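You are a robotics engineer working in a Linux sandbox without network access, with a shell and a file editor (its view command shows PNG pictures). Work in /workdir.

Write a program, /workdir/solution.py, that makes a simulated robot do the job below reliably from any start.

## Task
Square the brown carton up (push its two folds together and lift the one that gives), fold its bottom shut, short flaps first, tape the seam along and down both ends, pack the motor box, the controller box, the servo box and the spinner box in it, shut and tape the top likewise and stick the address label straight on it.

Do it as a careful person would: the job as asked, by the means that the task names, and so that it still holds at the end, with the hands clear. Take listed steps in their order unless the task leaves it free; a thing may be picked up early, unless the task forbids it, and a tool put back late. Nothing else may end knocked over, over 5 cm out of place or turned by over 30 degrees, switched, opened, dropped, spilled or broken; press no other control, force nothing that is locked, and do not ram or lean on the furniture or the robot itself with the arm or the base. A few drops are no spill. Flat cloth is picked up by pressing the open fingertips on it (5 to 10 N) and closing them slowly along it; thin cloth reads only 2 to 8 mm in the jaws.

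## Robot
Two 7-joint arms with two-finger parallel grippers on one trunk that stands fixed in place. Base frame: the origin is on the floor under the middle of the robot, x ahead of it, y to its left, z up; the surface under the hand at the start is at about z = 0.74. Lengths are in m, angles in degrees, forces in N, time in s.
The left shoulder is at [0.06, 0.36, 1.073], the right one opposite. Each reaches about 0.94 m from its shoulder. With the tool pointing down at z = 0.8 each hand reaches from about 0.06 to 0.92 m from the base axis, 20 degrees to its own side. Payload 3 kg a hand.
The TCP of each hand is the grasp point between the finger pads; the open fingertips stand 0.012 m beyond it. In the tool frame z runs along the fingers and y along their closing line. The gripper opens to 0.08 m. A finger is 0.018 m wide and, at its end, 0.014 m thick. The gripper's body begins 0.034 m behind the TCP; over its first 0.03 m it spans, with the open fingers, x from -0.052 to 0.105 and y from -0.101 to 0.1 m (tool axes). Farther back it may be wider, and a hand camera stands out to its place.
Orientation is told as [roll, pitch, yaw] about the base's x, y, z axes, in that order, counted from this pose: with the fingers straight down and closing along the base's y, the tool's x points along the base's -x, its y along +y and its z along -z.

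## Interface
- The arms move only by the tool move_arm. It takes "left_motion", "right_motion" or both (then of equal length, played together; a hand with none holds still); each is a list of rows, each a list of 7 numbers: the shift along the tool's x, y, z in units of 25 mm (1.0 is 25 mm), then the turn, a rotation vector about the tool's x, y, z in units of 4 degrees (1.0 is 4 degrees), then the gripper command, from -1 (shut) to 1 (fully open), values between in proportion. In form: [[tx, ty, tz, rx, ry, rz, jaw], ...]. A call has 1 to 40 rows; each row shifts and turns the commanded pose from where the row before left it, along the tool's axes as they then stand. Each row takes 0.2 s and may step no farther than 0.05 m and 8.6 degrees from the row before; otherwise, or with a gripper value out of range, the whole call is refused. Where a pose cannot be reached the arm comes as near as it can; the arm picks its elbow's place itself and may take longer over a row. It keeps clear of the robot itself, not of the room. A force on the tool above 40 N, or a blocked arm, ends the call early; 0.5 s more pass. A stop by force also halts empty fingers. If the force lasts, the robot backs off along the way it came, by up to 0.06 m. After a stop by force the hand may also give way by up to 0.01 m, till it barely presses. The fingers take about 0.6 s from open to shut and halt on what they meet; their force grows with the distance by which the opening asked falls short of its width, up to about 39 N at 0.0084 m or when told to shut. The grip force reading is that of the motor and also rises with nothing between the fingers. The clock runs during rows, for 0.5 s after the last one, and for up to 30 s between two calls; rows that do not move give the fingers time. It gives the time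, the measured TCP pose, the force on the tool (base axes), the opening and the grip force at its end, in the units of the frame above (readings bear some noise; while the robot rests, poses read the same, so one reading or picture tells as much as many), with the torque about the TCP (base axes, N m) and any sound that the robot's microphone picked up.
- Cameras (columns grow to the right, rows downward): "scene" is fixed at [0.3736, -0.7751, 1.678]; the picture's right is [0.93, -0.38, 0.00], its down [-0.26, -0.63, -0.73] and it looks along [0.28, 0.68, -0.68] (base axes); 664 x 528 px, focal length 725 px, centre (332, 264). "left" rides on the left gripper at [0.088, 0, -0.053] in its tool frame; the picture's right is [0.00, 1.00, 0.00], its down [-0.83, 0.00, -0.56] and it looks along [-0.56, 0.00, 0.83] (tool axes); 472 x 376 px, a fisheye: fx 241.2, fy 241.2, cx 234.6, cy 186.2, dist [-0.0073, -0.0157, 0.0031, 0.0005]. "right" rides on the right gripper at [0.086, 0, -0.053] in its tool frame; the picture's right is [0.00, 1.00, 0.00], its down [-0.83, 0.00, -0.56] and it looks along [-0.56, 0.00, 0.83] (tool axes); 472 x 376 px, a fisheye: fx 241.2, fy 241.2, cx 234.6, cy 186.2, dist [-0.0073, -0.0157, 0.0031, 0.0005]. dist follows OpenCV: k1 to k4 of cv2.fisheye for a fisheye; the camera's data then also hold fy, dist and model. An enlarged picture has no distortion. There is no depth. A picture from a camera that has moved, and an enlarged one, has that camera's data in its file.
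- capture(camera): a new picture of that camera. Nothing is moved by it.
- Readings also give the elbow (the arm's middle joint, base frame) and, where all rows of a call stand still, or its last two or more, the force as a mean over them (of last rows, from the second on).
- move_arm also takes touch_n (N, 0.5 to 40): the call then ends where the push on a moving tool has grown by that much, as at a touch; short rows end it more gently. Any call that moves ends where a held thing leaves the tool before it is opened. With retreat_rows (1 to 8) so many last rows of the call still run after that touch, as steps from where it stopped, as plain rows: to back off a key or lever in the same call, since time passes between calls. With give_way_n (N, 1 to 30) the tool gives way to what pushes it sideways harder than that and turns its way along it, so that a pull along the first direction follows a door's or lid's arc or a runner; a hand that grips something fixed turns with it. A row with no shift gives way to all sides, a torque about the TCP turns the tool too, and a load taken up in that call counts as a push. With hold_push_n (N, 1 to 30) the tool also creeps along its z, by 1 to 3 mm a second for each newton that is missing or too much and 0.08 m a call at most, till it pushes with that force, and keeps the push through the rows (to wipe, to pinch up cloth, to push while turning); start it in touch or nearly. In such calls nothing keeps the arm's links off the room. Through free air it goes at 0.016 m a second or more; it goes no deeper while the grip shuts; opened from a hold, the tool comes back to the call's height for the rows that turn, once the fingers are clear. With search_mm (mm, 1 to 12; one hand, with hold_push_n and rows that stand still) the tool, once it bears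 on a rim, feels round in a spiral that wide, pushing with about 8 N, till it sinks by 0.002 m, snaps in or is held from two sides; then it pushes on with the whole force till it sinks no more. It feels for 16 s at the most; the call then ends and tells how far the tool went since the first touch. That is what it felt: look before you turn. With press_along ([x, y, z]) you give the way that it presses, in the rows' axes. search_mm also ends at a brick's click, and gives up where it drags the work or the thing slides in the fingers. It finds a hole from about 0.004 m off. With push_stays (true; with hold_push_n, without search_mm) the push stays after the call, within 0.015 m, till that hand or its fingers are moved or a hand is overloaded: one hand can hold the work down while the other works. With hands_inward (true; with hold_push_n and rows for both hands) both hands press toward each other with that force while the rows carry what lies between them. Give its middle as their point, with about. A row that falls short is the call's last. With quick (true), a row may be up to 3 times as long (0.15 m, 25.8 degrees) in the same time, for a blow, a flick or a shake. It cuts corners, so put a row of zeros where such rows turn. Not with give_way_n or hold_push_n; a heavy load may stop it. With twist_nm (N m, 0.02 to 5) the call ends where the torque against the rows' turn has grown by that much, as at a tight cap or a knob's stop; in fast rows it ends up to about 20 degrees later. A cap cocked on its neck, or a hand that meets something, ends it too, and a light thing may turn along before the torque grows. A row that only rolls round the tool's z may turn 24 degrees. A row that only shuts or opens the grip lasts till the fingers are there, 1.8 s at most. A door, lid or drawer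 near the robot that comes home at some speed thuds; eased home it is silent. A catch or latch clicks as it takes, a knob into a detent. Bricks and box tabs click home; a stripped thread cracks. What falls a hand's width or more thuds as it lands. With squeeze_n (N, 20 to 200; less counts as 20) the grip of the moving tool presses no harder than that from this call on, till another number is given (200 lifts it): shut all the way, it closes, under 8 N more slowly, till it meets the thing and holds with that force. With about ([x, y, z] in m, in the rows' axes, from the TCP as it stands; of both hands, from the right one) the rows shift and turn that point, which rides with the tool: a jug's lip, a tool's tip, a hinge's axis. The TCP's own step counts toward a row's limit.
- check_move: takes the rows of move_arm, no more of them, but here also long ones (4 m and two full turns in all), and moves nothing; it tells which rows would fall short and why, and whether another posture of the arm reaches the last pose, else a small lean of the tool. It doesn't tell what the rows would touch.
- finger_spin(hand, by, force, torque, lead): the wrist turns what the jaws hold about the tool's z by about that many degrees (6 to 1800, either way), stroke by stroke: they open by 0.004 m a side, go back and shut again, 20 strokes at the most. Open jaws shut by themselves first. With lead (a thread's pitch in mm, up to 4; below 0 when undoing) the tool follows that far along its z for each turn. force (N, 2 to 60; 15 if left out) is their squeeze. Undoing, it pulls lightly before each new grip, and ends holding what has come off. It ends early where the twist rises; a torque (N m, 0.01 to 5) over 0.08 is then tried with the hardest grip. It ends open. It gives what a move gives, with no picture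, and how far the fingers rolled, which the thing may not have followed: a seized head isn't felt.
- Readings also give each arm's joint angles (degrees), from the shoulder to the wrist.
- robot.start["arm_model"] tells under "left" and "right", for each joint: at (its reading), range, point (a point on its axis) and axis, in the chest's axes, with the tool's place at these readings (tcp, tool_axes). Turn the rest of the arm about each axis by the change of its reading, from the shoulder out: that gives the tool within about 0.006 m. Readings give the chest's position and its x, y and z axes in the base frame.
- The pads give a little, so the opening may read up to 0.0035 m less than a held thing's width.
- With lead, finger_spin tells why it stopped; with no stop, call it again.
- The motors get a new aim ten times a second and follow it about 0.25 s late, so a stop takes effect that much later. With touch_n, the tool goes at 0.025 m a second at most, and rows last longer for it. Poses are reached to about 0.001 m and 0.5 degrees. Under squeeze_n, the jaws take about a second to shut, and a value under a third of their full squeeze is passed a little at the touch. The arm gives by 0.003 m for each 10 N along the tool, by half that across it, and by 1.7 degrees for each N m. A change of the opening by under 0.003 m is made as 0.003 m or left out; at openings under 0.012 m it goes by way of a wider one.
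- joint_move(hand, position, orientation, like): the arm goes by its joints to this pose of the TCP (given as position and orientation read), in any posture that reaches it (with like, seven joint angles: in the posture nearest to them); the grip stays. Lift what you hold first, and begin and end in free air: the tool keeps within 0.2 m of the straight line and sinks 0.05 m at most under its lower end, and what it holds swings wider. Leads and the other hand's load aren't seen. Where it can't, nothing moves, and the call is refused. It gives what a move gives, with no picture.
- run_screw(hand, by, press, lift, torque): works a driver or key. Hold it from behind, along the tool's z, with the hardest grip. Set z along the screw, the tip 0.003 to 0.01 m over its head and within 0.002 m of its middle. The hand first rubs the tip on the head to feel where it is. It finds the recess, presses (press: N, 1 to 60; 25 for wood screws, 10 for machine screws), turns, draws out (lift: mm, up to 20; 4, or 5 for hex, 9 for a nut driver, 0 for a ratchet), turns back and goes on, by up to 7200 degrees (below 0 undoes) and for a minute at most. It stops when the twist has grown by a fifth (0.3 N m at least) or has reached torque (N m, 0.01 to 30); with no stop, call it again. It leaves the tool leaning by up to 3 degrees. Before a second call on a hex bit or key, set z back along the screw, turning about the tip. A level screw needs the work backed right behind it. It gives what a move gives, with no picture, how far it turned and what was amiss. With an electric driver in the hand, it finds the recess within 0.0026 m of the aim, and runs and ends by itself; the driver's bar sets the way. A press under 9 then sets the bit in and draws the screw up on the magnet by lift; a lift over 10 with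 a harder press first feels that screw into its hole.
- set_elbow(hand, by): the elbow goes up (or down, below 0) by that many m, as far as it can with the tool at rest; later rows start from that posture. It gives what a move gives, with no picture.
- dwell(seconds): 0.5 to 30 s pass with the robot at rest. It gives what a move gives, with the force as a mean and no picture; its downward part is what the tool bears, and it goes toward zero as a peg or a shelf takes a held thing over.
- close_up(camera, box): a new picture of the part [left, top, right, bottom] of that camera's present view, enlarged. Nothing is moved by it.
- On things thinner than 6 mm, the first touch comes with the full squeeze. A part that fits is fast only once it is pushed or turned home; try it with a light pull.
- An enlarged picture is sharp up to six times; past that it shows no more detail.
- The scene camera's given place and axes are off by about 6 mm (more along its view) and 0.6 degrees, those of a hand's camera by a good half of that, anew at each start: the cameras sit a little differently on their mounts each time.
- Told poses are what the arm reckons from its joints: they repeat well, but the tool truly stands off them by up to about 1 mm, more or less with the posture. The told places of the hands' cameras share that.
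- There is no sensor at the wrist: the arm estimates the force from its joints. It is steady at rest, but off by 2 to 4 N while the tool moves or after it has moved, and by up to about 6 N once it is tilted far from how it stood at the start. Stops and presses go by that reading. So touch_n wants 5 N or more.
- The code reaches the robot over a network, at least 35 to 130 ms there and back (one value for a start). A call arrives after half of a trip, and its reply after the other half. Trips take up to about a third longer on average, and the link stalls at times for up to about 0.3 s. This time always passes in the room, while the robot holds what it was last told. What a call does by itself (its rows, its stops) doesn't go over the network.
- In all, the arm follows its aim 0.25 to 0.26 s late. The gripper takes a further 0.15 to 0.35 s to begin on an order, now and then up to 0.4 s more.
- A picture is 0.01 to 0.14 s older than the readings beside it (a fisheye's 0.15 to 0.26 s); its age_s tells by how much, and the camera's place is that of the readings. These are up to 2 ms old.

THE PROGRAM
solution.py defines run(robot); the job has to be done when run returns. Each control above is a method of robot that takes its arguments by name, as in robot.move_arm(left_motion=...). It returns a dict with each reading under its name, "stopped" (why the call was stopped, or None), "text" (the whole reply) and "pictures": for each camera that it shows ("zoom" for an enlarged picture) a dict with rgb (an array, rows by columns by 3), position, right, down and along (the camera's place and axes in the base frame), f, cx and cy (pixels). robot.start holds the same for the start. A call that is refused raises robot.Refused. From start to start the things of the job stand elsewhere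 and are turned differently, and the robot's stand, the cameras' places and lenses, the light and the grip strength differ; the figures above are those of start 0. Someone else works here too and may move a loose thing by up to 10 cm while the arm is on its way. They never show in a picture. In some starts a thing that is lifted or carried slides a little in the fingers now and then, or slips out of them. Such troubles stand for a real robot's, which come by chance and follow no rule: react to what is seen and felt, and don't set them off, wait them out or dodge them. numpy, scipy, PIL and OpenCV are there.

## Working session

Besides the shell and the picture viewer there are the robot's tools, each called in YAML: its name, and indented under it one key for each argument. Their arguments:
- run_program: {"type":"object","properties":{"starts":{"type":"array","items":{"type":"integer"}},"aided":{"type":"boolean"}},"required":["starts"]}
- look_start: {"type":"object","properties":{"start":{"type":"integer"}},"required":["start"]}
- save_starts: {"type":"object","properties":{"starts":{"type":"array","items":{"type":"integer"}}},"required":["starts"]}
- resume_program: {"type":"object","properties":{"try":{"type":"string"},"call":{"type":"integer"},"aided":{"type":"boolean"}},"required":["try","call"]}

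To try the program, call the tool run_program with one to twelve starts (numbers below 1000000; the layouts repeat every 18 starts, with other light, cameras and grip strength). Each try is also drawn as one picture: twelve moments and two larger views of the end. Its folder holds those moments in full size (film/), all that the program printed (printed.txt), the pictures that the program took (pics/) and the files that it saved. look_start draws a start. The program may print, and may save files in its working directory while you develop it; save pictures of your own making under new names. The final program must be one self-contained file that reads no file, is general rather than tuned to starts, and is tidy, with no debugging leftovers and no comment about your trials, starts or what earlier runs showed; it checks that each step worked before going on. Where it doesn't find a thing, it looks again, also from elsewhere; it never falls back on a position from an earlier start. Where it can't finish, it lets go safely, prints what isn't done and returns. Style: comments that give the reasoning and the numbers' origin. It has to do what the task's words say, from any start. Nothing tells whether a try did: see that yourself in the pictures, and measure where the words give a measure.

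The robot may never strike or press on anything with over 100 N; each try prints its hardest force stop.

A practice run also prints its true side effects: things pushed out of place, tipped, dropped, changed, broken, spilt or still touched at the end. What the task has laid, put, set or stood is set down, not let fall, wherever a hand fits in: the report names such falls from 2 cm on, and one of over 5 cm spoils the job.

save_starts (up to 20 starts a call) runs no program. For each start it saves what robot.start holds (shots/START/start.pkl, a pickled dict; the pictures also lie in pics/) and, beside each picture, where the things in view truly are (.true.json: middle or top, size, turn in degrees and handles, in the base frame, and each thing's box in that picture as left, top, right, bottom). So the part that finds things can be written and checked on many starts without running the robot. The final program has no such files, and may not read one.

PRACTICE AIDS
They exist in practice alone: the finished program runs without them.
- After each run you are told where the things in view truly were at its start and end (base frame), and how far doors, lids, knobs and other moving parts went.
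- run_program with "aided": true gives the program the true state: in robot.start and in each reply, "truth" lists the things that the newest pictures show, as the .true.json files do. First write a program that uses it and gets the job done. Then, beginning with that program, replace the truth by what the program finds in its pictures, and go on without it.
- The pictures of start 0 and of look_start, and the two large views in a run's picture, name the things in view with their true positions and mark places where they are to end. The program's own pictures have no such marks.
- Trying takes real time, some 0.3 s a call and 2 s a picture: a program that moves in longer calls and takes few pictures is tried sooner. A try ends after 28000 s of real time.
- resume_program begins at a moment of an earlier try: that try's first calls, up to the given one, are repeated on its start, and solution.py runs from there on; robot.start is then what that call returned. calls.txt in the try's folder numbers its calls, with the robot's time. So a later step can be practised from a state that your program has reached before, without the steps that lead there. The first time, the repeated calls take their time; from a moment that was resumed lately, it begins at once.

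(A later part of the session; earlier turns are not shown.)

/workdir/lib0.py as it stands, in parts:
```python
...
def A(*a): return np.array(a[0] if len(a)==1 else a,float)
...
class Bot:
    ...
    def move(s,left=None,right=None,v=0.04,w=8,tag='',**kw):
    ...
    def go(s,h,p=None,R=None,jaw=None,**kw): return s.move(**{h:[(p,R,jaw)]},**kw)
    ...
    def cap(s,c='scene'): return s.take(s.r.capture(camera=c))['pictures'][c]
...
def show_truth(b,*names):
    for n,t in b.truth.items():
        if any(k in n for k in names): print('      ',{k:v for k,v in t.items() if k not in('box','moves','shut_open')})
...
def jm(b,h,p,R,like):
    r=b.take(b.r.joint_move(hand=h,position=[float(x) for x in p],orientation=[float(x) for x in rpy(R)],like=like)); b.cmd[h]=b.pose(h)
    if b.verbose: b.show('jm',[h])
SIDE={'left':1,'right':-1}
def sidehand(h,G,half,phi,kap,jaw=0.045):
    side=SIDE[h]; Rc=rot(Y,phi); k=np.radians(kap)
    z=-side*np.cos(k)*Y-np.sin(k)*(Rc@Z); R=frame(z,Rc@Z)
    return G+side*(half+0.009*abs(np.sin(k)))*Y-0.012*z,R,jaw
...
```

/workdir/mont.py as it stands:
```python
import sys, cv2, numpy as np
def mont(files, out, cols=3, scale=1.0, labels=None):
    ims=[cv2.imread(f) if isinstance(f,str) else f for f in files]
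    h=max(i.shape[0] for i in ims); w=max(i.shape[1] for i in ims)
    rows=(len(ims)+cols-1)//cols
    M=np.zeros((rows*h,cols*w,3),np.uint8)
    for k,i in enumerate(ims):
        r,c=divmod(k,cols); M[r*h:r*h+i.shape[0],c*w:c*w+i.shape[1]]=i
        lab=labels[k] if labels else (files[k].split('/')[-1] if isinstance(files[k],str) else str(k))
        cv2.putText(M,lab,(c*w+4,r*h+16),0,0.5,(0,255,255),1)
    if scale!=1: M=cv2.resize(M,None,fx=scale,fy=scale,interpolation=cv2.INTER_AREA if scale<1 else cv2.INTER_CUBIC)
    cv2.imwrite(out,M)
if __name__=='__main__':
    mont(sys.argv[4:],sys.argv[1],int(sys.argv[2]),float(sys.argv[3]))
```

View /workdir/v/a.png

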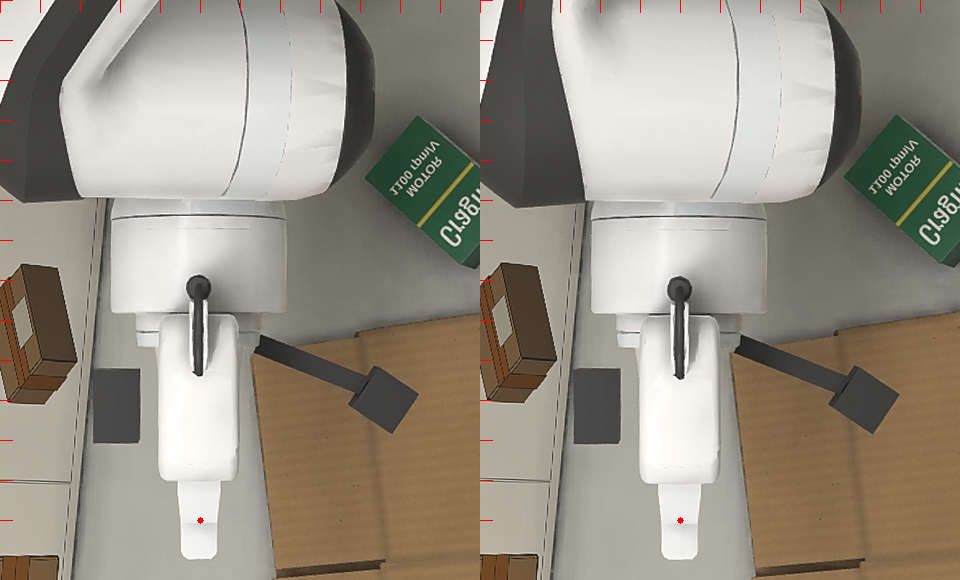

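```bash
cd /workdir; ls; cat lib0.py
```

```text
kin.py
last.sh
lib0.py
mk.sh
mont.py
pics
runs
shots
solution.py
start0
v
warp.py
import numpy as np, json, cv2
from scipy.spatial.transform import Rotation as Rot
np.set_printoptions(precision=4,suppress=True,linewidth=200)
_log=open('log.txt','w')
def print(*a): _log.write(' '.join(str(x) for x in a)+'\n'); _log.flush()
R0=np.diag([-1.,1,-1])
def A(*a): return np.array(a[0] if len(a)==1 else a,float)
def unit(v): v=A(v); return v/np.linalg.norm(v)
def rot(axis,deg): return Rot.from_rotvec(unit(axis)*np.radians(deg)).as_matrix()
X,Y,Z=np.eye(3)
def ori(*rpy): return Rot.from_euler('xyz',A(*rpy),degrees=True).as_matrix()@R0
def rpy(R): return Rot.from_matrix(R@R0).as_euler('xyz',degrees=True)
def frame(z,x):
    z=unit(z); x=unit(A(x)-z*(z@A(x))); return np.column_stack([x,np.cross(z,x),z])
def ang(Ra,Rb): return np.degrees(Rot.from_matrix(Ra.T@Rb).magnitude())
def slerp(Ra,Rb,t): return Ra@Rot.from_rotvec(Rot.from_matrix(Ra.T@Rb).as_rotvec()*t).as_matrix()
class Bot:
    def __init__(s,robot):
        s.r=robot; s.s=robot.start; s.n=0
        s.jaw={h:float(np.clip(s.s[h+'_gripper_width'],0,0.08)) for h in('left','right')}
        for h in s.jaw:
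            if s.s[h+'_grasp_force']>8: s.jaw[h]=0.
        s.cmd={h:s.pose(h) for h in s.jaw}
        s.truth={t['name']:t for t in s.s.get('truth',[])}
        s.verbose=True; s.q=False; s.known=dict(s.truth)
    def pose(s,h): return A(s.s[h+'_position']),ori(s.s[h+'_orientation'])
    def force(s,h): return A(s.s[h+'_wrist_force'])
    def take(s,r):
        s.n+=1
        if 'left_position' in r: s.s=r
        if 'truth' in r: s.truth={t['name']:t for t in r['truth']}; s.known.update(s.truth)
        return r
    def dense(s,h,way,v,w):
        p,R=s.cmd[h]; j=s.jaw[h]; out=[]
        for q in way:
            p1=p if q[0] is None else A(q[0]); R1=R if len(q)<2 or q[1] is None else q[1]; j1=j if len(q)<3 or q[2] is None else q[2]
            out.append((p1,R1,j1,int(max(1,np.ceil(np.linalg.norm(p1-p)/v-1e-6),np.ceil(ang(R,R1)/w-1e-6)))))
            p,R,j=p1,R1,j1
        return out
    def move(s,left=None,right=None,v=0.04,w=8,tag='',**kw):
        ways={h:s.dense(h,x,v,w) for h,x in(('left',left),('right',right)) if x}
        m=max(len(x) for x in ways.values())
        for x in ways.values():
            while len(x)<m: x.append(x[-1][:3]+(1,))
        ns=[max(x[i][3] for x in ways.values()) for i in range(m)]
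        seq={}
        for h,x in ways.items():
            p,R=s.cmd[h]; seq[h]=[]
            for (p1,R1,j,_),n in zip(x,ns):
                seq[h]+=[(p+(p1-p)*k/n,slerp(R,R1,k/n),j) for k in range(1,n+1)]
                p,R=p1,R1
        for a in range(0,sum(ns),40):
            args={}
            for h,x in seq.items():
                p,R=s.cmd[h]; rows=[]
                for p1,R1,j in x[a:a+40]:
                    rows.append([float(c) for c in(*(R.T@(p1-p)/0.025),*(Rot.from_matrix(R.T@R1).as_rotvec(degrees=True)/4),np.clip(j/0.04-1,-1,1))])
                    p,R=p1,R1
                args[h+'_motion']=rows; s.cmd[h]=(p,R); s.jaw[h]=j
            r=s.take(s.r.move_arm(**args,**kw))
            if s.verbose: s.show(tag,list(seq))
            if r['stopped'] or 'out of reach' in r['text'] or 'hold_push_n' in kw or 'give_way_n' in kw:
                for h in seq: s.cmd[h]=s.pose(h)
            if r['stopped'] or 'out of reach' in r['text']: break
        return r
    def go(s,h,p=None,R=None,jaw=None,**kw): return s.move(**{h:[(p,R,jaw)]},**kw)
    def show(s,tag,hs=('left','right')):
        r=s.s; t=f"[{s.n}]{tag}"
        for h in hs:
            p,R=s.pose(h)
            f=lambda v,d=0:','.join(f'{x:.{d}f}' for x in v)
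            t+=f" {h[0].upper()} {f(p*1000)} e{f((p-s.cmd[h][0])*1000)} F{f(s.force(h))} w{r[h+'_gripper_width']*1000:.0f}"+(f" q{f(r[h+'_joint angles'])} E{f(A(r[h+'_elbow'])*100)}" if s.q else '')
        extra=[l for l in r['text'].split('\n') if not l.startswith(('time_s','left_','right_','chest','left joints allow','right joints allow','hardest press','stops so far'))]
        print(t,('STOP '+r['stopped'][11:75]) if r['stopped'] else '',*[e[:160] for e in extra if not e.startswith('stopped in')],'|',s.angtxt())
    def cap(s,c='scene'): return s.take(s.r.capture(camera=c))['pictures'][c]
    def zoom(s,c,box): return s.take(s.r.close_up(camera=c,box=[int(x) for x in box]))['pictures']['zoom']
    def dwell(s,t): r=s.take(s.r.dwell(seconds=t)); s.show('dwell'); return r
    def angles(s): print('    ',s.angtxt())
    def angtxt(s):
        d={''.join(w[0] for w in n[13:].replace('back','kack').split()[:2]):round(t['now']) for n,t in sorted(s.truth.items()) if 'now' in t}
        d.update({'C':f"{','.join(str(round(x*1000)) for x in t['centre'])},y{t['yaw']:.0f},t{t['tilt']}" for n,t in s.truth.items() if n=='brown carton'})
        old=getattr(s,'oldang',{}); s.oldang={**old,**d}
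        return ' '.join(f'{k}={v}' for k,v in d.items() if old.get(k,0)!=v and k not in('kw','rw'))
def campose(c,look,x):
    "tool pose that puts the hand camera at c looking along look, picture-up toward x"
    Rc=frame(look,x)@frame([-0.56,0,0.83],[0.83,0,0.56]).T
    return A(c)-Rc@A(0.087,0,-0.053),Rc

def show_truth(b,*names):
    for n,t in b.truth.items():
        if any(k in n for k in names): print('      ',{k:v for k,v in t.items() if k not in('box','moves','shut_open')})
def proj(pic,P):
    d=np.atleast_2d(P)-pic['position']; x,y,z=d@pic['right'],d@pic['down'],d@pic['along']
    if pic.get('model')=='fisheye':
        r=np.hypot(x,y)+1e-12; t=np.arctan2(r,z); k=pic['dist']; td=t*(1+k[0]*t**2+k[1]*t**4+k[2]*t**6+k[3]*t**8)
        return np.c_[pic['cx']+pic['f']*td*x/r,pic['cy']+pic['fy']*td*y/r]
    return np.c_[pic['cx']+pic['f']*x/z,pic['cy']+pic['f']*y/z]
def zoom_at(b,c,pic,P,rad):
    u,v=proj(pic,P)[0]; r=rad*pic['f']/np.linalg.norm(A(P)-pic['position']); H,W=pic['rgb'].shape[:2]
    return b.zoom(c,[max(0,u-r),max(0,v-r),min(W,u+r),min(H,v+r)])
def gunpose(c,s,psi,n=Z):
    h=np.cos(np.radians(psi))*s+np.sin(np.radians(psi))*n; t=np.cross(s,n); v=np.cross(t,h)
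    return c+0.185*h+0.035*v-0.002*t,np.column_stack([h,v,t])
def joints(b,h): print('      q',b.s[h+'_joint angles'],b.s[h+'_elbow'])
def cstate(b):
    c=b.known['brown carton']; ex=rot(Z,c['yaw'])@X; C=A(c['centre']); C[2]=0.74; return C,ex,c['yaw']
def drag(b,h,mid,yaw):
    C,ex,y0=cstate(b); M=C+0.075*ex; d=(yaw-y0+180)%360-180
    R=ori(0,0,(y0+90+90+d/2)%180-90-d/2)
    b.go(h,M+0.1*Z,R,0.08); b.go(h,M+0.03*Z); b.go(h,M+0.0205*Z,v=0.005)
    b.go(h,A(*mid,0.7605),rot(Z,d)@R,v=0.015,w=3); b.go(h,A(*mid,0.86))
def jm(b,h,p,R,like):
    r=b.take(b.r.joint_move(hand=h,position=[float(x) for x in p],orientation=[float(x) for x in rpy(R)],like=like)); b.cmd[h]=b.pose(h)
    if b.verbose: b.show('jm',[h])
SIDE={'left':1,'right':-1}
def sidehand(h,G,half,phi,kap,jaw=0.045):
    side=SIDE[h]; Rc=rot(Y,phi); k=np.radians(kap)
    z=-side*np.cos(k)*Y-np.sin(k)*(Rc@Z); R=frame(z,Rc@Z)
    return G+side*(half+0.009*abs(np.sin(k)))*Y-0.012*z,R,jaw
LIM=A([[-164,164],[-99,99],[-164,164],[6,174],[-164,164],[-33,179],[-209,119]])
LINK=A([[0,0,0],[0,0,.316],[.0825,0,0],[-.0825,0,.384],[0,0,0],[-.088,0,.107],[0,0,.1]])
def fk(h,q):
    p=A(0.06,0.36*SIDE[h],1.073); R=np.eye(3); P=[]; Ax=[]
    for i in range(7):
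        c,s=np.cos(np.radians(q[i])),np.sin(np.radians(q[i]))
        P.append(p); Ax.append(R[:,1] if i%2 else -SIDE[h]*R[:,2])
        if i%2: R=R@A([[c,0,s],[0,1,0],[-s,0,c]])
        else: s*=-SIDE[h]; R=R@A([[c,-s,0],[s,c,0],[0,0,1]])
        p=p+R@LINK[i]
    return p,R,A(P),A(Ax)
def ik(h,p,R,q,ey=None,it=70):
    q=A(q)
    for k in range(it):
        pp,RR,P,Ax=fk(h,q)
        e=np.r_[p-pp,0.3*Rot.from_matrix(R@RR.T).as_rotvec()]
        J=np.r_[np.cross(Ax,pp-P).T,0.3*Ax.T]
        Ji=J.T@np.linalg.inv(J@J.T+1e-4*np.eye(6)); d=np.degrees(Ji@e)
        if k<it-8:
            Je=np.cross(Ax,P[3]-P).T; Je[:,3:]=0
            u=(q-LIM.mean(1))/(np.ptp(LIM,axis=1)/2)
            g=Je[2]*100 if ey is None else Je[1]*(ey-P[3][1])*500
            d+=(np.eye(7)-Ji@J)@(g-20*u**15-0.1*q*A(0,0,1,0,0,0,0))
        q=np.clip(q+d/max(1,abs(d).max()/20),*LIM.T)
    return q,np.linalg.norm(e),np.minimum(q-LIM[:,0],LIM[:,1]-q).min()
def posture(h,p,R,ey=None):
    a=-SIDE[h]*np.degrees(np.arctan2(p[1]-0.36*SIDE[h],p[0]-0.06)); out=[]
    for q5,q7 in((0,0),(0,-130),(80,-130),(80,20),(-80,-100),(-80,50)):
        q,e,m=ik(h,p,R,[a,10,0,125,q5,60,q7],ey)
        if e<1e-3: out.append((min(m,25)-0.2*abs(q[2]),q))
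        if out and out[-1][0]>20: break
    return max(out,key=lambda o:o[0])[1] if out else None
def fly(b,h,p,R,jaw=None,ey=None):
    q=posture(h,A(p),R,ey); jm(b,h,p,R,[float(x) for x in q])
    if jaw is not None and abs(jaw-b.jaw[h])>0.002: b.go(h,jaw=jaw)
```

```bash
cd /workdir; cat mk.sh last.sh; ls runs | tail -40; N=$(wc -l < lib0.py); for r in 018 020 023 024 026 027; do echo "=== $r"; d=$(ls -d runs/${r}_*); awk '/^def run\(/{f=1} f' $d/solution.py; done
```

```text
#!/bin/bash
cat /workdir/lib0.py - > /workdir/solution.py
#!/bin/bash
# last.sh [cols scale [glob]] : print log of the newest run, montage of its pictures
cd /workdir; d=$(ls -d runs/* | tail -1); echo $d; cat $d/log.txt 2>/dev/null | cut -c1-260; tail -5 $d/printed.txt | cut -c1-300
if [ -n "$1" ]; then python3 mont.py v/a.png $1 $2 $(ls $d/pics/*${3}*.png | grep -v 000_); fi
002_start1
003_start14
004_start14
005_start9
006_start15
007_start15
008_start15
009_start15
010_start15
011_start15
012_start15
013_start15
014_start15
015_start15
016_start15
017_start15
018_start15
019_start15
020_start15
021_start15
022_start15
023_start15
024_start15
025_start15
026_start15
027_start15
028_start15
029_start15
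030_start15
031_start15
032_start15
033_start15
034_start15
035_start15
036_start15
=== 018
def run(robot):
    b=Bot(robot); b.q=False
    C,ex,yaw=cstate(b)
    lf=C-0.11*ex; B=C+0.11*ex
    R=ori(0,0,-90); w=0.08; g=12
    RR=ori(g,0,0); d=RR[:,2]; o=-RR[:,1]
    def stop(beta,x):
        RL=rot(X,-beta)@R
        tip=RL@A(-0.009,0,0.012); low=RL@A(0.009,0,0.012)
        pl=lf-tip+x*ex; pl[2]=0.7425-low[2]
        return pl,RL
    def notch(th,de=0,dz=0):
        t=np.radians(th); K=B+0.150*(np.cos(t)*ex+np.sin(t)*Z)+0.007*Z+0.005*ex
        dep=0.005+0.006*min(1,th/40)
        O=K-dep*Z-dep*min(np.tan(np.radians(g)),1/np.tan(t))*ex
        return O-w/2*o-0.012*d+de*ex+dz*Z,RR,w
    b.move(left=[(stop(0,-0.01)[0]+0.1*Z,R,0.03)],right=[notch(2,0.015,0.1)])
    b.move(left=[(stop(0,-0.01)[0]+0.02*Z,)],right=[notch(2,0.015,0.02)])
    b.move(left=[stop(4,-0.005)],right=[notch(2,0.012)],v=0.01)
    b.move(left=[stop(4,0.013)],right=[notch(2,-0.015)],v=0.003)
    for a in (5,8,15,20,30,45,60,70,83):
        relax=0.013*np.clip((a-6)/18,0,1)
        b.move(right=[notch(a,relax-0.015)],left=[stop(np.clip(a-40,4,32),0.013-relax)],v=0.01,w=3)
    b.go('right',b.cmd['right'][0]-0.02*Z,touch_n=6,v=0.01)
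    b.go('right',b.cmd['right'][0]-0.003*Z,v=0.002)
    off=b.cmd['right'][0]-notch(83)[0]; print(off)
    b.cap('scene')
    pl,Rl=b.cmd['left']
    b.go('left',pl-0.01*ex+0.01*Z,v=0.005)
    b.go('left',pl-0.1*ex+0.07*Z,ori(0,0,-90)); b.go('left',pl-0.15*ex+0.2*Z,ori(0,0,-90))
    P=lambda th:b.cmd0+0.15*(np.cos(np.radians(th))*ex+np.sin(np.radians(th))*Z)
    b.cmd0=b.cmd['right'][0]-0.15*(np.cos(np.radians(83))*ex+np.sin(np.radians(83))*Z)
    for a in (90,100,110,120,130,140,130,120,110,100,90):
        b.go('right',P(a)+(0.004*Z if b.n>24 else 0),v=0.01)
        if a==140: b.cap('scene')
    b.go('right',b.cmd['right'][0]+0.05*ex+0.05*Z,v=0.01)
    b.dwell(2); b.cap('scene');b.dwell(20)
=== 020
def run(robot):
    b=Bot(robot); b.q=True
    G=A(0.465,-0.090,0.818); half=0.1135
    LK={'left':[23,18,0,144,105,62,19],'right':[1,15,0,149,85,69,17]}
    for h in SIDE:
        p,R,j=sidehand(h,G+0.15*Z,half+0.06,0,22); jm(b,h,p,R,LK[h])
    both=lambda G,half,phi,**k:b.move(**{h:[sidehand(h,G,half,phi,22)] for h in SIDE},**k)
    both(G,half+0.03,0); both(G,half+0.004,0,v=0.01); both(G,half-0.005,0,v=0.003)
    both(G+0.085*Z,half-0.005,0,v=0.02)
    G1=A(0.44,-0.08,0.74+0.165)
    b.move(**{h:[sidehand(h,G1,half-0.005,f,22) for f in range(0,91,6)] for h in SIDE})
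    b.cap('scene')
    G1[2]=0.74+0.126
    both(G1,half-0.005,90,v=0.01); both(G1,half+0.005,90,v=0.003); both(G1,half+0.04,90); both(G1+0.2*Z,half+0.06,90)
    b.cap('scene')
=== 023
def run(robot):
    b=Bot(robot); b.q=False
    b.move(left=[(A(0.45,0.15,0.93),)],right=[(A(0.445,-0.3,0.93),)])
    fly(b,'left',A(0.44,0.12,1.05),ori(0,0,0),0.08); fly(b,'right',A(0.44,-0.28,1.05),ori(0,0,0),0.08)
    b.cap('scene')
    M=A(0.441,-0.0785,0.910)
    def at(u,z,**k): b.move(**{h:[(M+SIDE[h]*((0.1115-u+0.04)*Y-0.02*X)+(z+0.012)*Z,)] for h in SIDE},**k)
    for u,z in((-0.035,0.1),(-0.035,0.05),(-0.012,0.05),(0.0,0.05),(0.01,0.047),(0.02,0.04),(0.025,0.03),(0.025,0.015),(0.025,0.003)):
        at(u,z,v=0.01)
    b.cap('scene')
    for u,z in((0.025,0.03),(0.02,0.09),(0.025,0.03),(0.025,0.003),(0.025,-0.004),(0.025,-0.011),(0.025,-0.018),(0.023,-0.022),(0.025,0),(0.025,0.03),(0.0,0.09)):
        at(u,z,v=0.01)
        if b.s['stopped']: break
    at(0,0.1);at(-0.1,0.15); b.cap('scene')
=== 024
def run(robot):
    b=Bot(robot); b.q=False
    M=A(0.44,-0.0785,0.972); P=M+0.078*X; R=ori(0,0,-88)
    fly(b,'left',P+0.08*Z,R,0.05); b.go('left',P); b.go('left',jaw=0); b.dwell(0.5)
    M1=A(0.53,-0.08,0.972)
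    b.move(left=[(M+(M1-M)*t+0.078*(rot(Z,90*t)@X),rot(Z,88*t)@R) for t in np.linspace(0,1,19)])
    b.go('left',jaw=0.05); b.go('left',b.cmd['left'][0]+0.08*Z); 
    M=A(0.53,-0.08,0.912)
    def hp(h,u,z,k=40):
        p,R,j=sidehand(h,M+z*Z,0.077-u,0,k,0.06); return p,R,j
    for h in SIDE: fly(b,h,*hp(h,-0.06,0.09))
    b.cap('scene')
    for u,z in((-0.02,0.06),(-0.0,0.06),(0.005,0.06),(0.01,0.059),(0.02,0.056),(0.03,0.05),(0.04,0.04),(0.048,0.03),(0.052,0.02),(0.054,0.01),(0.054,0.005)):
        b.move(**{h:[hp(h,u,z)] for h in SIDE},v=0.01)
        if b.s['stopped'] or abs(b.force('left')).max()>25: break
    b.cap('scene')
    b.move(**{h:[hp(h,0.04,0.05),hp(h,0,0.08),hp(h,-0.08,0.1)] for h in SIDE},v=0.015)
    b.cap('scene')
=== 026
def run(robot):
    b=Bot(robot); b.q=False
    M=A(0.527,-0.08,0.912)
    def hp(h,u,z,k=40):
        return sidehand(h,M+z*Z,0.077-u,0,k,0.06)
    fly(b,'left',M+0.045*Y+0.11*Z,ori(0,0,-90),0.08)
    fly(b,'right',*hp('right',-0.04,0.07))
    for z in (0.05,0.01,-0.005,-0.018): b.go('left',M+0.045*Y+z*Z,v=0.01)
    for u,z in((-0.01,0.061),(0.005,0.06),(0.012,0.057),(0.022,0.05),(0.033,0.04),(0.04,0.03),(0.045,0.02),(0.048,0.008)):
        b.move(right=[hp('right',u,z)],v=0.01)
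        if b.s['stopped'] or abs(b.force('right')).max()>25: break
    b.cap('scene')
    b.go('left',M+0.045*Y+0.11*Z)
    b.cap('scene')
    b.move(right=[hp('right',0.03,0.03),hp('right',0,0.06),hp('right',-0.05,0.07)],v=0.01)
    b.cap('scene')
=== 027
def run(robot):
    b=Bot(robot); b.q=False
    M=A(0.529,-0.08,0.912)
    def hp(h,u,z,k=40):
        return sidehand(h,M+z*Z,0.077-u,0,k,0.06)
    b.go('right',b.cmd['right'][0]-0.004*Z,v=0.003)
    b.go('left',M+0.15*Y+0.13*Z)
    fly(b,'left',*hp('left',-0.04,0.07))
    for u,z in((-0.01,0.061),(0.005,0.06),(0.012,0.057),(0.022,0.05),(0.033,0.038),(0.04,0.025),(0.045,0.014),(0.048,0.005)):
        b.move(left=[hp('left',u,z)],v=0.01)
    b.cap('scene')
    b.move(**{h:[hp(h,0.03,0.03),hp(h,0,0.06),hp(h,-0.06,0.09)] for h in SIDE},v=0.015)
    b.q=True
    g=b.known['red tape gun'] if 'red tape gun' in b.known else None
    H=A(0.575,-0.481,0.769); u=rot(Z,35)@X; G=H+0.05*u
    fly(b,'right',G+0.12*Z,ori(0,0,35),0.06)
    R=ori(0,-25,0); P=M-0.07*X-0.012*R[:,2]+0.0038*Z
    fly(b,'left',P+0.08*Z,R,0.08); b.q=False
    for z in (0.045,0.03,0.015,0.005,0,-0.003,-0.005): b.go('left',P+z*Z,v=0.01)
    b.go('right',G+0.002*Z,v=0.02); b.go('right',jaw=0); b.dwell(0.5); b.go('right',G+0.15*Z,v=0.02)
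    b.q=True
    fly(b,'right',*gunpose(M+0.16*X+0.0*Z,Z,20,X))
    b.cap('scene');b.cap('left');b.cap('right')
```

```bash
cd /workdir; for r in 033 034 035 036; do echo "=== $r"; d=$(ls -d runs/${r}_*); awk '/^def run\(/{f=1} f' $d/solution.py; done; cat runs/036_start15/log.txt | cut -c1-200
```

```text
=== 033
def run(robot):
    b=Bot(robot); b.q=False
    b.cmd['left']=(b.cmd['left'][0]-0.007*Z,b.cmd['left'][1])
    D=A(0.06,0.03,0)
    b.move(**{h:[(b.cmd[h][0]+D,)] for h in SIDE},v=0.01)
    sc=b.cap('scene'); k=b.truth
    M=(A(k['brown carton']['centre'])+k['brown carton back wall']['centre'])/2; M[2]=0.914; print(M)
    E=M+0.1137*X; r=0.012; E2=M-0.1137*X
    def g(c,a,**k):
        b.verbose=False; b.go('right',*gunpose(c,-X,a),**k); b.verbose=True
        b.show(f" c{((c-M)*1000).round()}@{a} Ty{b.s['right_torque'][1]} w{b.s['right_gripper_width']}",['right'])
        if b.s['right_gripper_width']>0.026: 1/0
    for d,z in ((0.02,-0.07),(-0.013,-0.07),(-0.013,-0.04),(-0.013,-0.008)): g(E+(r+d)*X+z*Z,88,v=0.01)
    for x,z in ((0.0,0.003),(0.001,0.013),(-0.008,0.013)): g(E+x*X+z*Z,88,v=0.005)
    g(E-0.008*X+0.009*Z,100,w=3)
    g(E+(r-0.003)*Z-0.05*X,100,v=0.01)
    b.q=True
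    b.go('left',b.cmd['left'][0]+0.04*Z); b.go('left',*sidehand('left',M+0.05*Z,0.1,0,45,0.08))
    b.go('left',*sidehand('left',M+0.02*Z,0.05,0,45,0.08));b.go('left',*sidehand('left',M+0.002*Z,0.05,0,45,0.08),v=0.005)
    b.q=False
    g(E2+(r-0.003)*Z+0.01*X,100,v=0.02)
    g(E2+(r-0.002)*Z+0.008*X,60,w=4); b.q=True
    g(E2+(r-0.004)*Z+0.008*X,22,w=4); b.q=False
    for t in (0,30,60,90): g(E2+r*(rot(Y,-t)@Z)-A(-0.003*np.sin(np.radians(t)),0,0.006*np.cos(np.radians(t))),22,v=0.005)
    for z in (0.02,0.04,0.06): g(E2-(r-0.003)*X-z*Z,20,v=0.01)
    zoom_at(b,'scene',sc,E2,0.15)
    for a in (30,40,45,50,55): g(E2-(r-0.003)*X-0.06*Z,a,w=3)
    g(E2-0.03*X-0.06*Z,55,v=0.005)
    g(E2-0.05*X-0.06*Z,55,v=0.005)
    g(E2-0.1*X+0.03*Z,55,v=0.01)
    zoom_at(b,'scene',sc,E2,0.15)
=== 034
def run(robot):
    b=Bot(robot); b.q=False
    b.go('left',b.cmd['left'][0]-0.007*Z)
    sc=b.cap('scene')
    M=A(0.5885,-0.05,0.914)
    E=M+0.1137*X; r=0.012; E2=M-0.1137*X
    def g(c,a,**k):
        b.verbose=False; b.go('right',*gunpose(c,-X,a),**k); b.verbose=True
        b.show(f" c{((c-M)*1000).round()}@{a} Ty{b.s['right_torque'][1]} w{b.s['right_gripper_width']}",['right'])
        if b.s['right_gripper_width']>0.026: 1/0
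    for x,z in ((0,0.008),(-0.008,0.008),(-0.014,0.002),(-0.014,-0.01),(-0.012,-0.01),(-0.010,-0.01),(-0.008,-0.01),(-0.007,-0.01),(-0.007,-0.02),(-0.007,-0.04),(-0.007,-0.07)): g(E2+x*X+z*Z,28,v=0.005)
    zoom_at(b,'scene',sc,E2,0.15)
    g(E2-0.016*X-0.07*Z,28,v=0.005)
    for a in (45,50,53,56,60): g(E2-0.016*X-0.07*Z,a,w=3)
    g(E2-0.05*X-0.06*Z,60,v=0.005)
    g(E2-0.1*X+0.06*Z,60,v=0.01)
    b.go('left',b.cmd['left'][0]+0.05*Z+0.08*Y)
    H=A(0.575,-0.481,0.769); u=rot(Z,35)@X; G=H+0.05*u
    b.go('right',A(0.40,-0.3,1.12)); b.q=True
    fly(b,'right',G+0.2*Z,ori(0,0,35)); b.go('right',G+0.02*Z); b.go('right',G+0.002*Z,v=0.005); b.go('right',jaw=0.06); b.go('right',G+0.15*Z)
    for e,s in((E2,-1),(E,1)):
        fly(b,'right',*campose(e+A(0.13*s,-0.12,0.12),A(-0.13*s,0.12,-0.16),Z))
        pic=b.cap('right'); zoom_at(b,'right',pic,e-0.03*Z,0.12)
=== 035
def run(robot):
    b=Bot(robot); b.q=False
    b.go('left',b.cmd['left'][0]-0.006*Z)
    sc=b.cap('scene'); show_truth(b,'left wall','left bottom')
    M=A(0.5885,-0.05,0.914)
    E=M+0.1137*X; r=0.012; E2=M-0.1137*X
    def g(c,a,show=True,**k):
        b.verbose=False; b.go('right',*gunpose(c,-X,a),**k); b.verbose=True
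        if show: b.show(f" c{((c-E2)*1000).round()}@{a} Ty{b.s['right_torque'][1]}",['right'])
    g(E2+A(-0.01,0,0.012),22,0); g(E2+A(-0.018,0,0.004),22,0)
    for z in (0,-0.005,-0.01,-0.015,-0.02,-0.03):
        g(E2+A(-0.018,0,z),22,0); g(E2+A(-0.011,0,z),22,v=0.003);  g(E2+A(-0.018,0,z),22,0)
    g(E2+A(-0.011,0,-0.03),22,v=0.003)
    for z in (-0.035,-0.04,-0.05,-0.045,-0.04,-0.03,-0.02,-0.01,-0.005,0): g(E2+A(-0.011,0,z),22,v=0.003)
=== 036
def run(robot):
    b=Bot(robot); b.q=False
    b.go('left',b.cmd['left'][0]-0.005*Z)
    sc=b.cap('scene')
    M=A(0.5885,-0.05,0.914)
    E=M+0.1137*X; r=0.012; E2=M-0.1137*X
    def roller():
        p,R=b.pose('right'); return p-0.185*R[:,0]-0.035*R[:,1]+0.002*R[:,2]
    def g(c,a,show=True,**k):
        b.verbose=False; b.go('right',*gunpose(c,-X,a),**k); b.verbose=True
        if show: b.show(f" c{((roller()-E2)*1000).round(1)}@{a} Ty{b.s['right_torque'][1]}",['right'])
    g(E2+A(-0.01,0,0.012),20,0); g(E2+A(-0.016,0,0.004),20,0); g(E2+A(-0.016,0,-0.006),20)
    def push(d,n):
        R=b.cmd['right'][1]
        b.verbose=False; b.move(right=[(b.cmd['right'][0]+d*k/n,) for k in range(1,n+1)],hold_push_n=7,press_along=[float(x) for x in R.T@X]); b.verbose=True
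        b.show(f" c{((roller()-E2)*1000).round(1)} Ty{b.s['right_torque'][1]} t{b.s['time_s']}",['right'])
    push(0*Z,5); print(b.s['text'][-300:]); push(-0.02*Z,5); push(-0.045*Z,10)
    zoom_at(b,'scene',sc,E2,0.15)
    c=roller()-0.002*X
    for a in (35,45,48,51,54,57): g(c,a,w=3)
    g(E2-0.05*X-0.06*Z,57,v=0.005)
    g(E2-0.1*X+0.06*Z,57,v=0.01)
    b.go('left',b.cmd['left'][0]+0.05*Z+0.08*Y)
    H=A(0.575,-0.481,0.769); u=rot(Z,35)@X; G=H+0.05*u
    b.go('right',A(0.40,-0.3,1.12)); b.verbose=False
    fly(b,'right',G+0.2*Z,ori(0,0,35)); b.go('right',G+0.02*Z); b.go('right',G+0.002*Z,v=0.005); b.go('right',jaw=0.06); b.go('right',G+0.2*Z)
    for e,s,d in((E,1,A(0.07,-0.13,0.08)),(E2,-1,A(-0.1,-0.1,0.1))):
        fly(b,'right',*campose(e+d+0.1*Z,-d-0.03*Z,Z));b.go('right',b.cmd['right'][0]-0.1*Z)
        pic=b.cap('right'); zoom_at(b,'right',pic,e-0.03*Z,0.12); b.go('right',b.cmd['right'][0]+0.1*Z)
[1] L 589,17,929 e0,0,5 F-4,-3,22 w80  | kb=90 fb=90 lb=90 lw=88 rb=90 C=585,-127,864,y0,t90
[5] c[-16.8   0.6  -6.4]@20 Ty0.33 R 296,-52,1004 e-0,0,0 F-0,-1,-4 w22  | 
[6] c[-14.    1.   -7.6] Ty0.52 t239.8 R 300,-51,1004 e0,0,0 F-5,0,-4 w22  heard: rip | 
ce: 39.0
right_joint angles: [15.0, -16.0, 11.6, 171.0, 115.0, 81.9, -45.5]
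right_elbow: [0.0461, -0.3469, 1.3988]
right joints allow a turn about the tool's z of: [160.0, -160.0]
chest position: [-0.0006, 0.0, 1.0728]
chest axes: [[1.0, 0.0, 0.0006], [0.0, 1.0, 0.0], [-0.0006, 0.0, 1.0]]
heard: rip
[7] c[-12.3   0.9 -26.3] Ty0.31 t241.4 R 301,-51,984 e0,0,0 F-2,0,-4 w22  | C=588,-126,864,y0,t90
[8] c[-11.8   1.1 -73.7] Ty0.73 t244.0 R 303,-51,939 e0,0,0 F-8,1,-2 w22  heard: rip | 
[10] c[-13.1   0.5 -72.7]@35 Ty0.6 R 330,-52,976 e1,-1,1 F-4,0,-6 w22  | kt=4
[11] c[-13.6   0.1 -72.7]@45 Ty0.62 R 355,-52,997 e0,-1,1 F-5,-0,-6 w22  | 
[12] c[-13.7   0.1 -72.6]@48 Ty0.86 R 364,-52,1002 e0,-1,1 F-5,-0,-5 w22  | 
[13] c[-15.5  -0.1 -71.4]@51 Ty0.87 R 370,-51,1009 e-1,-0,3 F-13,0,-1 w22  | C=589,-126,864,y1,t90
[14] c[-17.6   1.  -71.1]@54 Ty1.04 R 378,-51,1014 e-3,-0,3 F-15,-0,2 w22  | kt=5 C=591,-125,864,y1,t90
[15] c[-20.5   1.7 -70. ]@57 Ty1.16 R 384,-50,1019 e-5,0,4 F-19,-0,6 w22  | C=592,-125,864,y1,t90
[16] c[-47.3  -1.  -58.2]@57 Ty0.13 R 354,-53,1029 e0,-1,1 F0,-1,-5 w22  | 
[17] c[-98.4  -1.4  60.6]@57 Ty0.07 R 302,-53,1148 e-1,-1,-1 F0,0,-2 w22  heard: snap | 
[18] L 588,98,969 e-0,1,-4 F-1,-2,1 w80  | kt=1 C=590,-124,864,y1,t90
[19] R 399,-301,1119 e-1,-1,-1 F-1,1,-4 w22  | 
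```

View /workdir/start0/pics/000_scene.png

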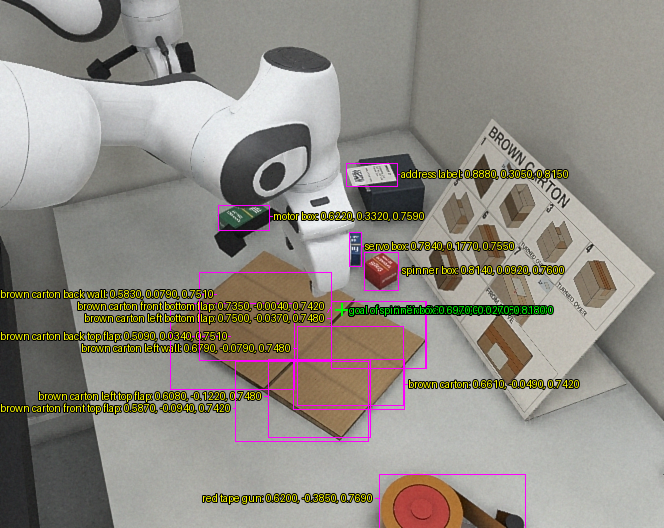

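```bash
cd /workdir; tail -3 runs/036_start15/calls.txt | cut -c1-200; ./mk.sh <<'E'
def run(robot):
    b=Bot(robot); b.q=True
    C=A(0.591,-0.0475,0.864); half=0.0787; off=0.02
    G=C-off*Z
    kap=lambda f:(30+5*f/180*-1)*np.cos(np.radians(f))
    def sh(h,G,half,f): return sidehand(h,G,half,f,kap(f),0.07)
    b.go('left',b.cmd['left'][0]+0.1*Z+0.05*Y)
    LK={'left':[23,18,0,144,105,62,-160],'right':[1,15,0,149,85,69,-160]}
    for h in SIDE:
        p,R,j=sh(h,G+0.2*Z,half+0.08,-180); jm(b,h,p,R,LK[h])
    both=lambda G,half,phi,**k:b.move(**{h:[sh(h,G,half,phi)] for h in SIDE},**k)
    both(G,half+0.04,-180); both(G,half+0.004,-180,v=0.01); both(G,half-0.005,-180,v=0.003)
    b.cap('scene')
    G1=A(G[0],G[1],0.92)
    both(G1,half-0.005,-180,v=0.02)
    for a in (-180,-135,-90,-45):
        b.move(**{h:[sh(h,G1,half-0.005,f) for f in np.linspace(a,a+45,9)[1:]] for h in SIDE})
    b.cap('scene')
    G1[2]=0.792+off+0.003
    both(G1,half-0.005,0,v=0.01); both(G1,half+0.005,0,v=0.003); both(G1,half+0.05,0); both(G1+0.2*Z,half+0.09,0)
    b.cap('scene'); show_truth(b,'carton','box','label')
E
```

```text
189 280.4 s capture
190 280.6 s close_up
191 281.7 s move_arm
```

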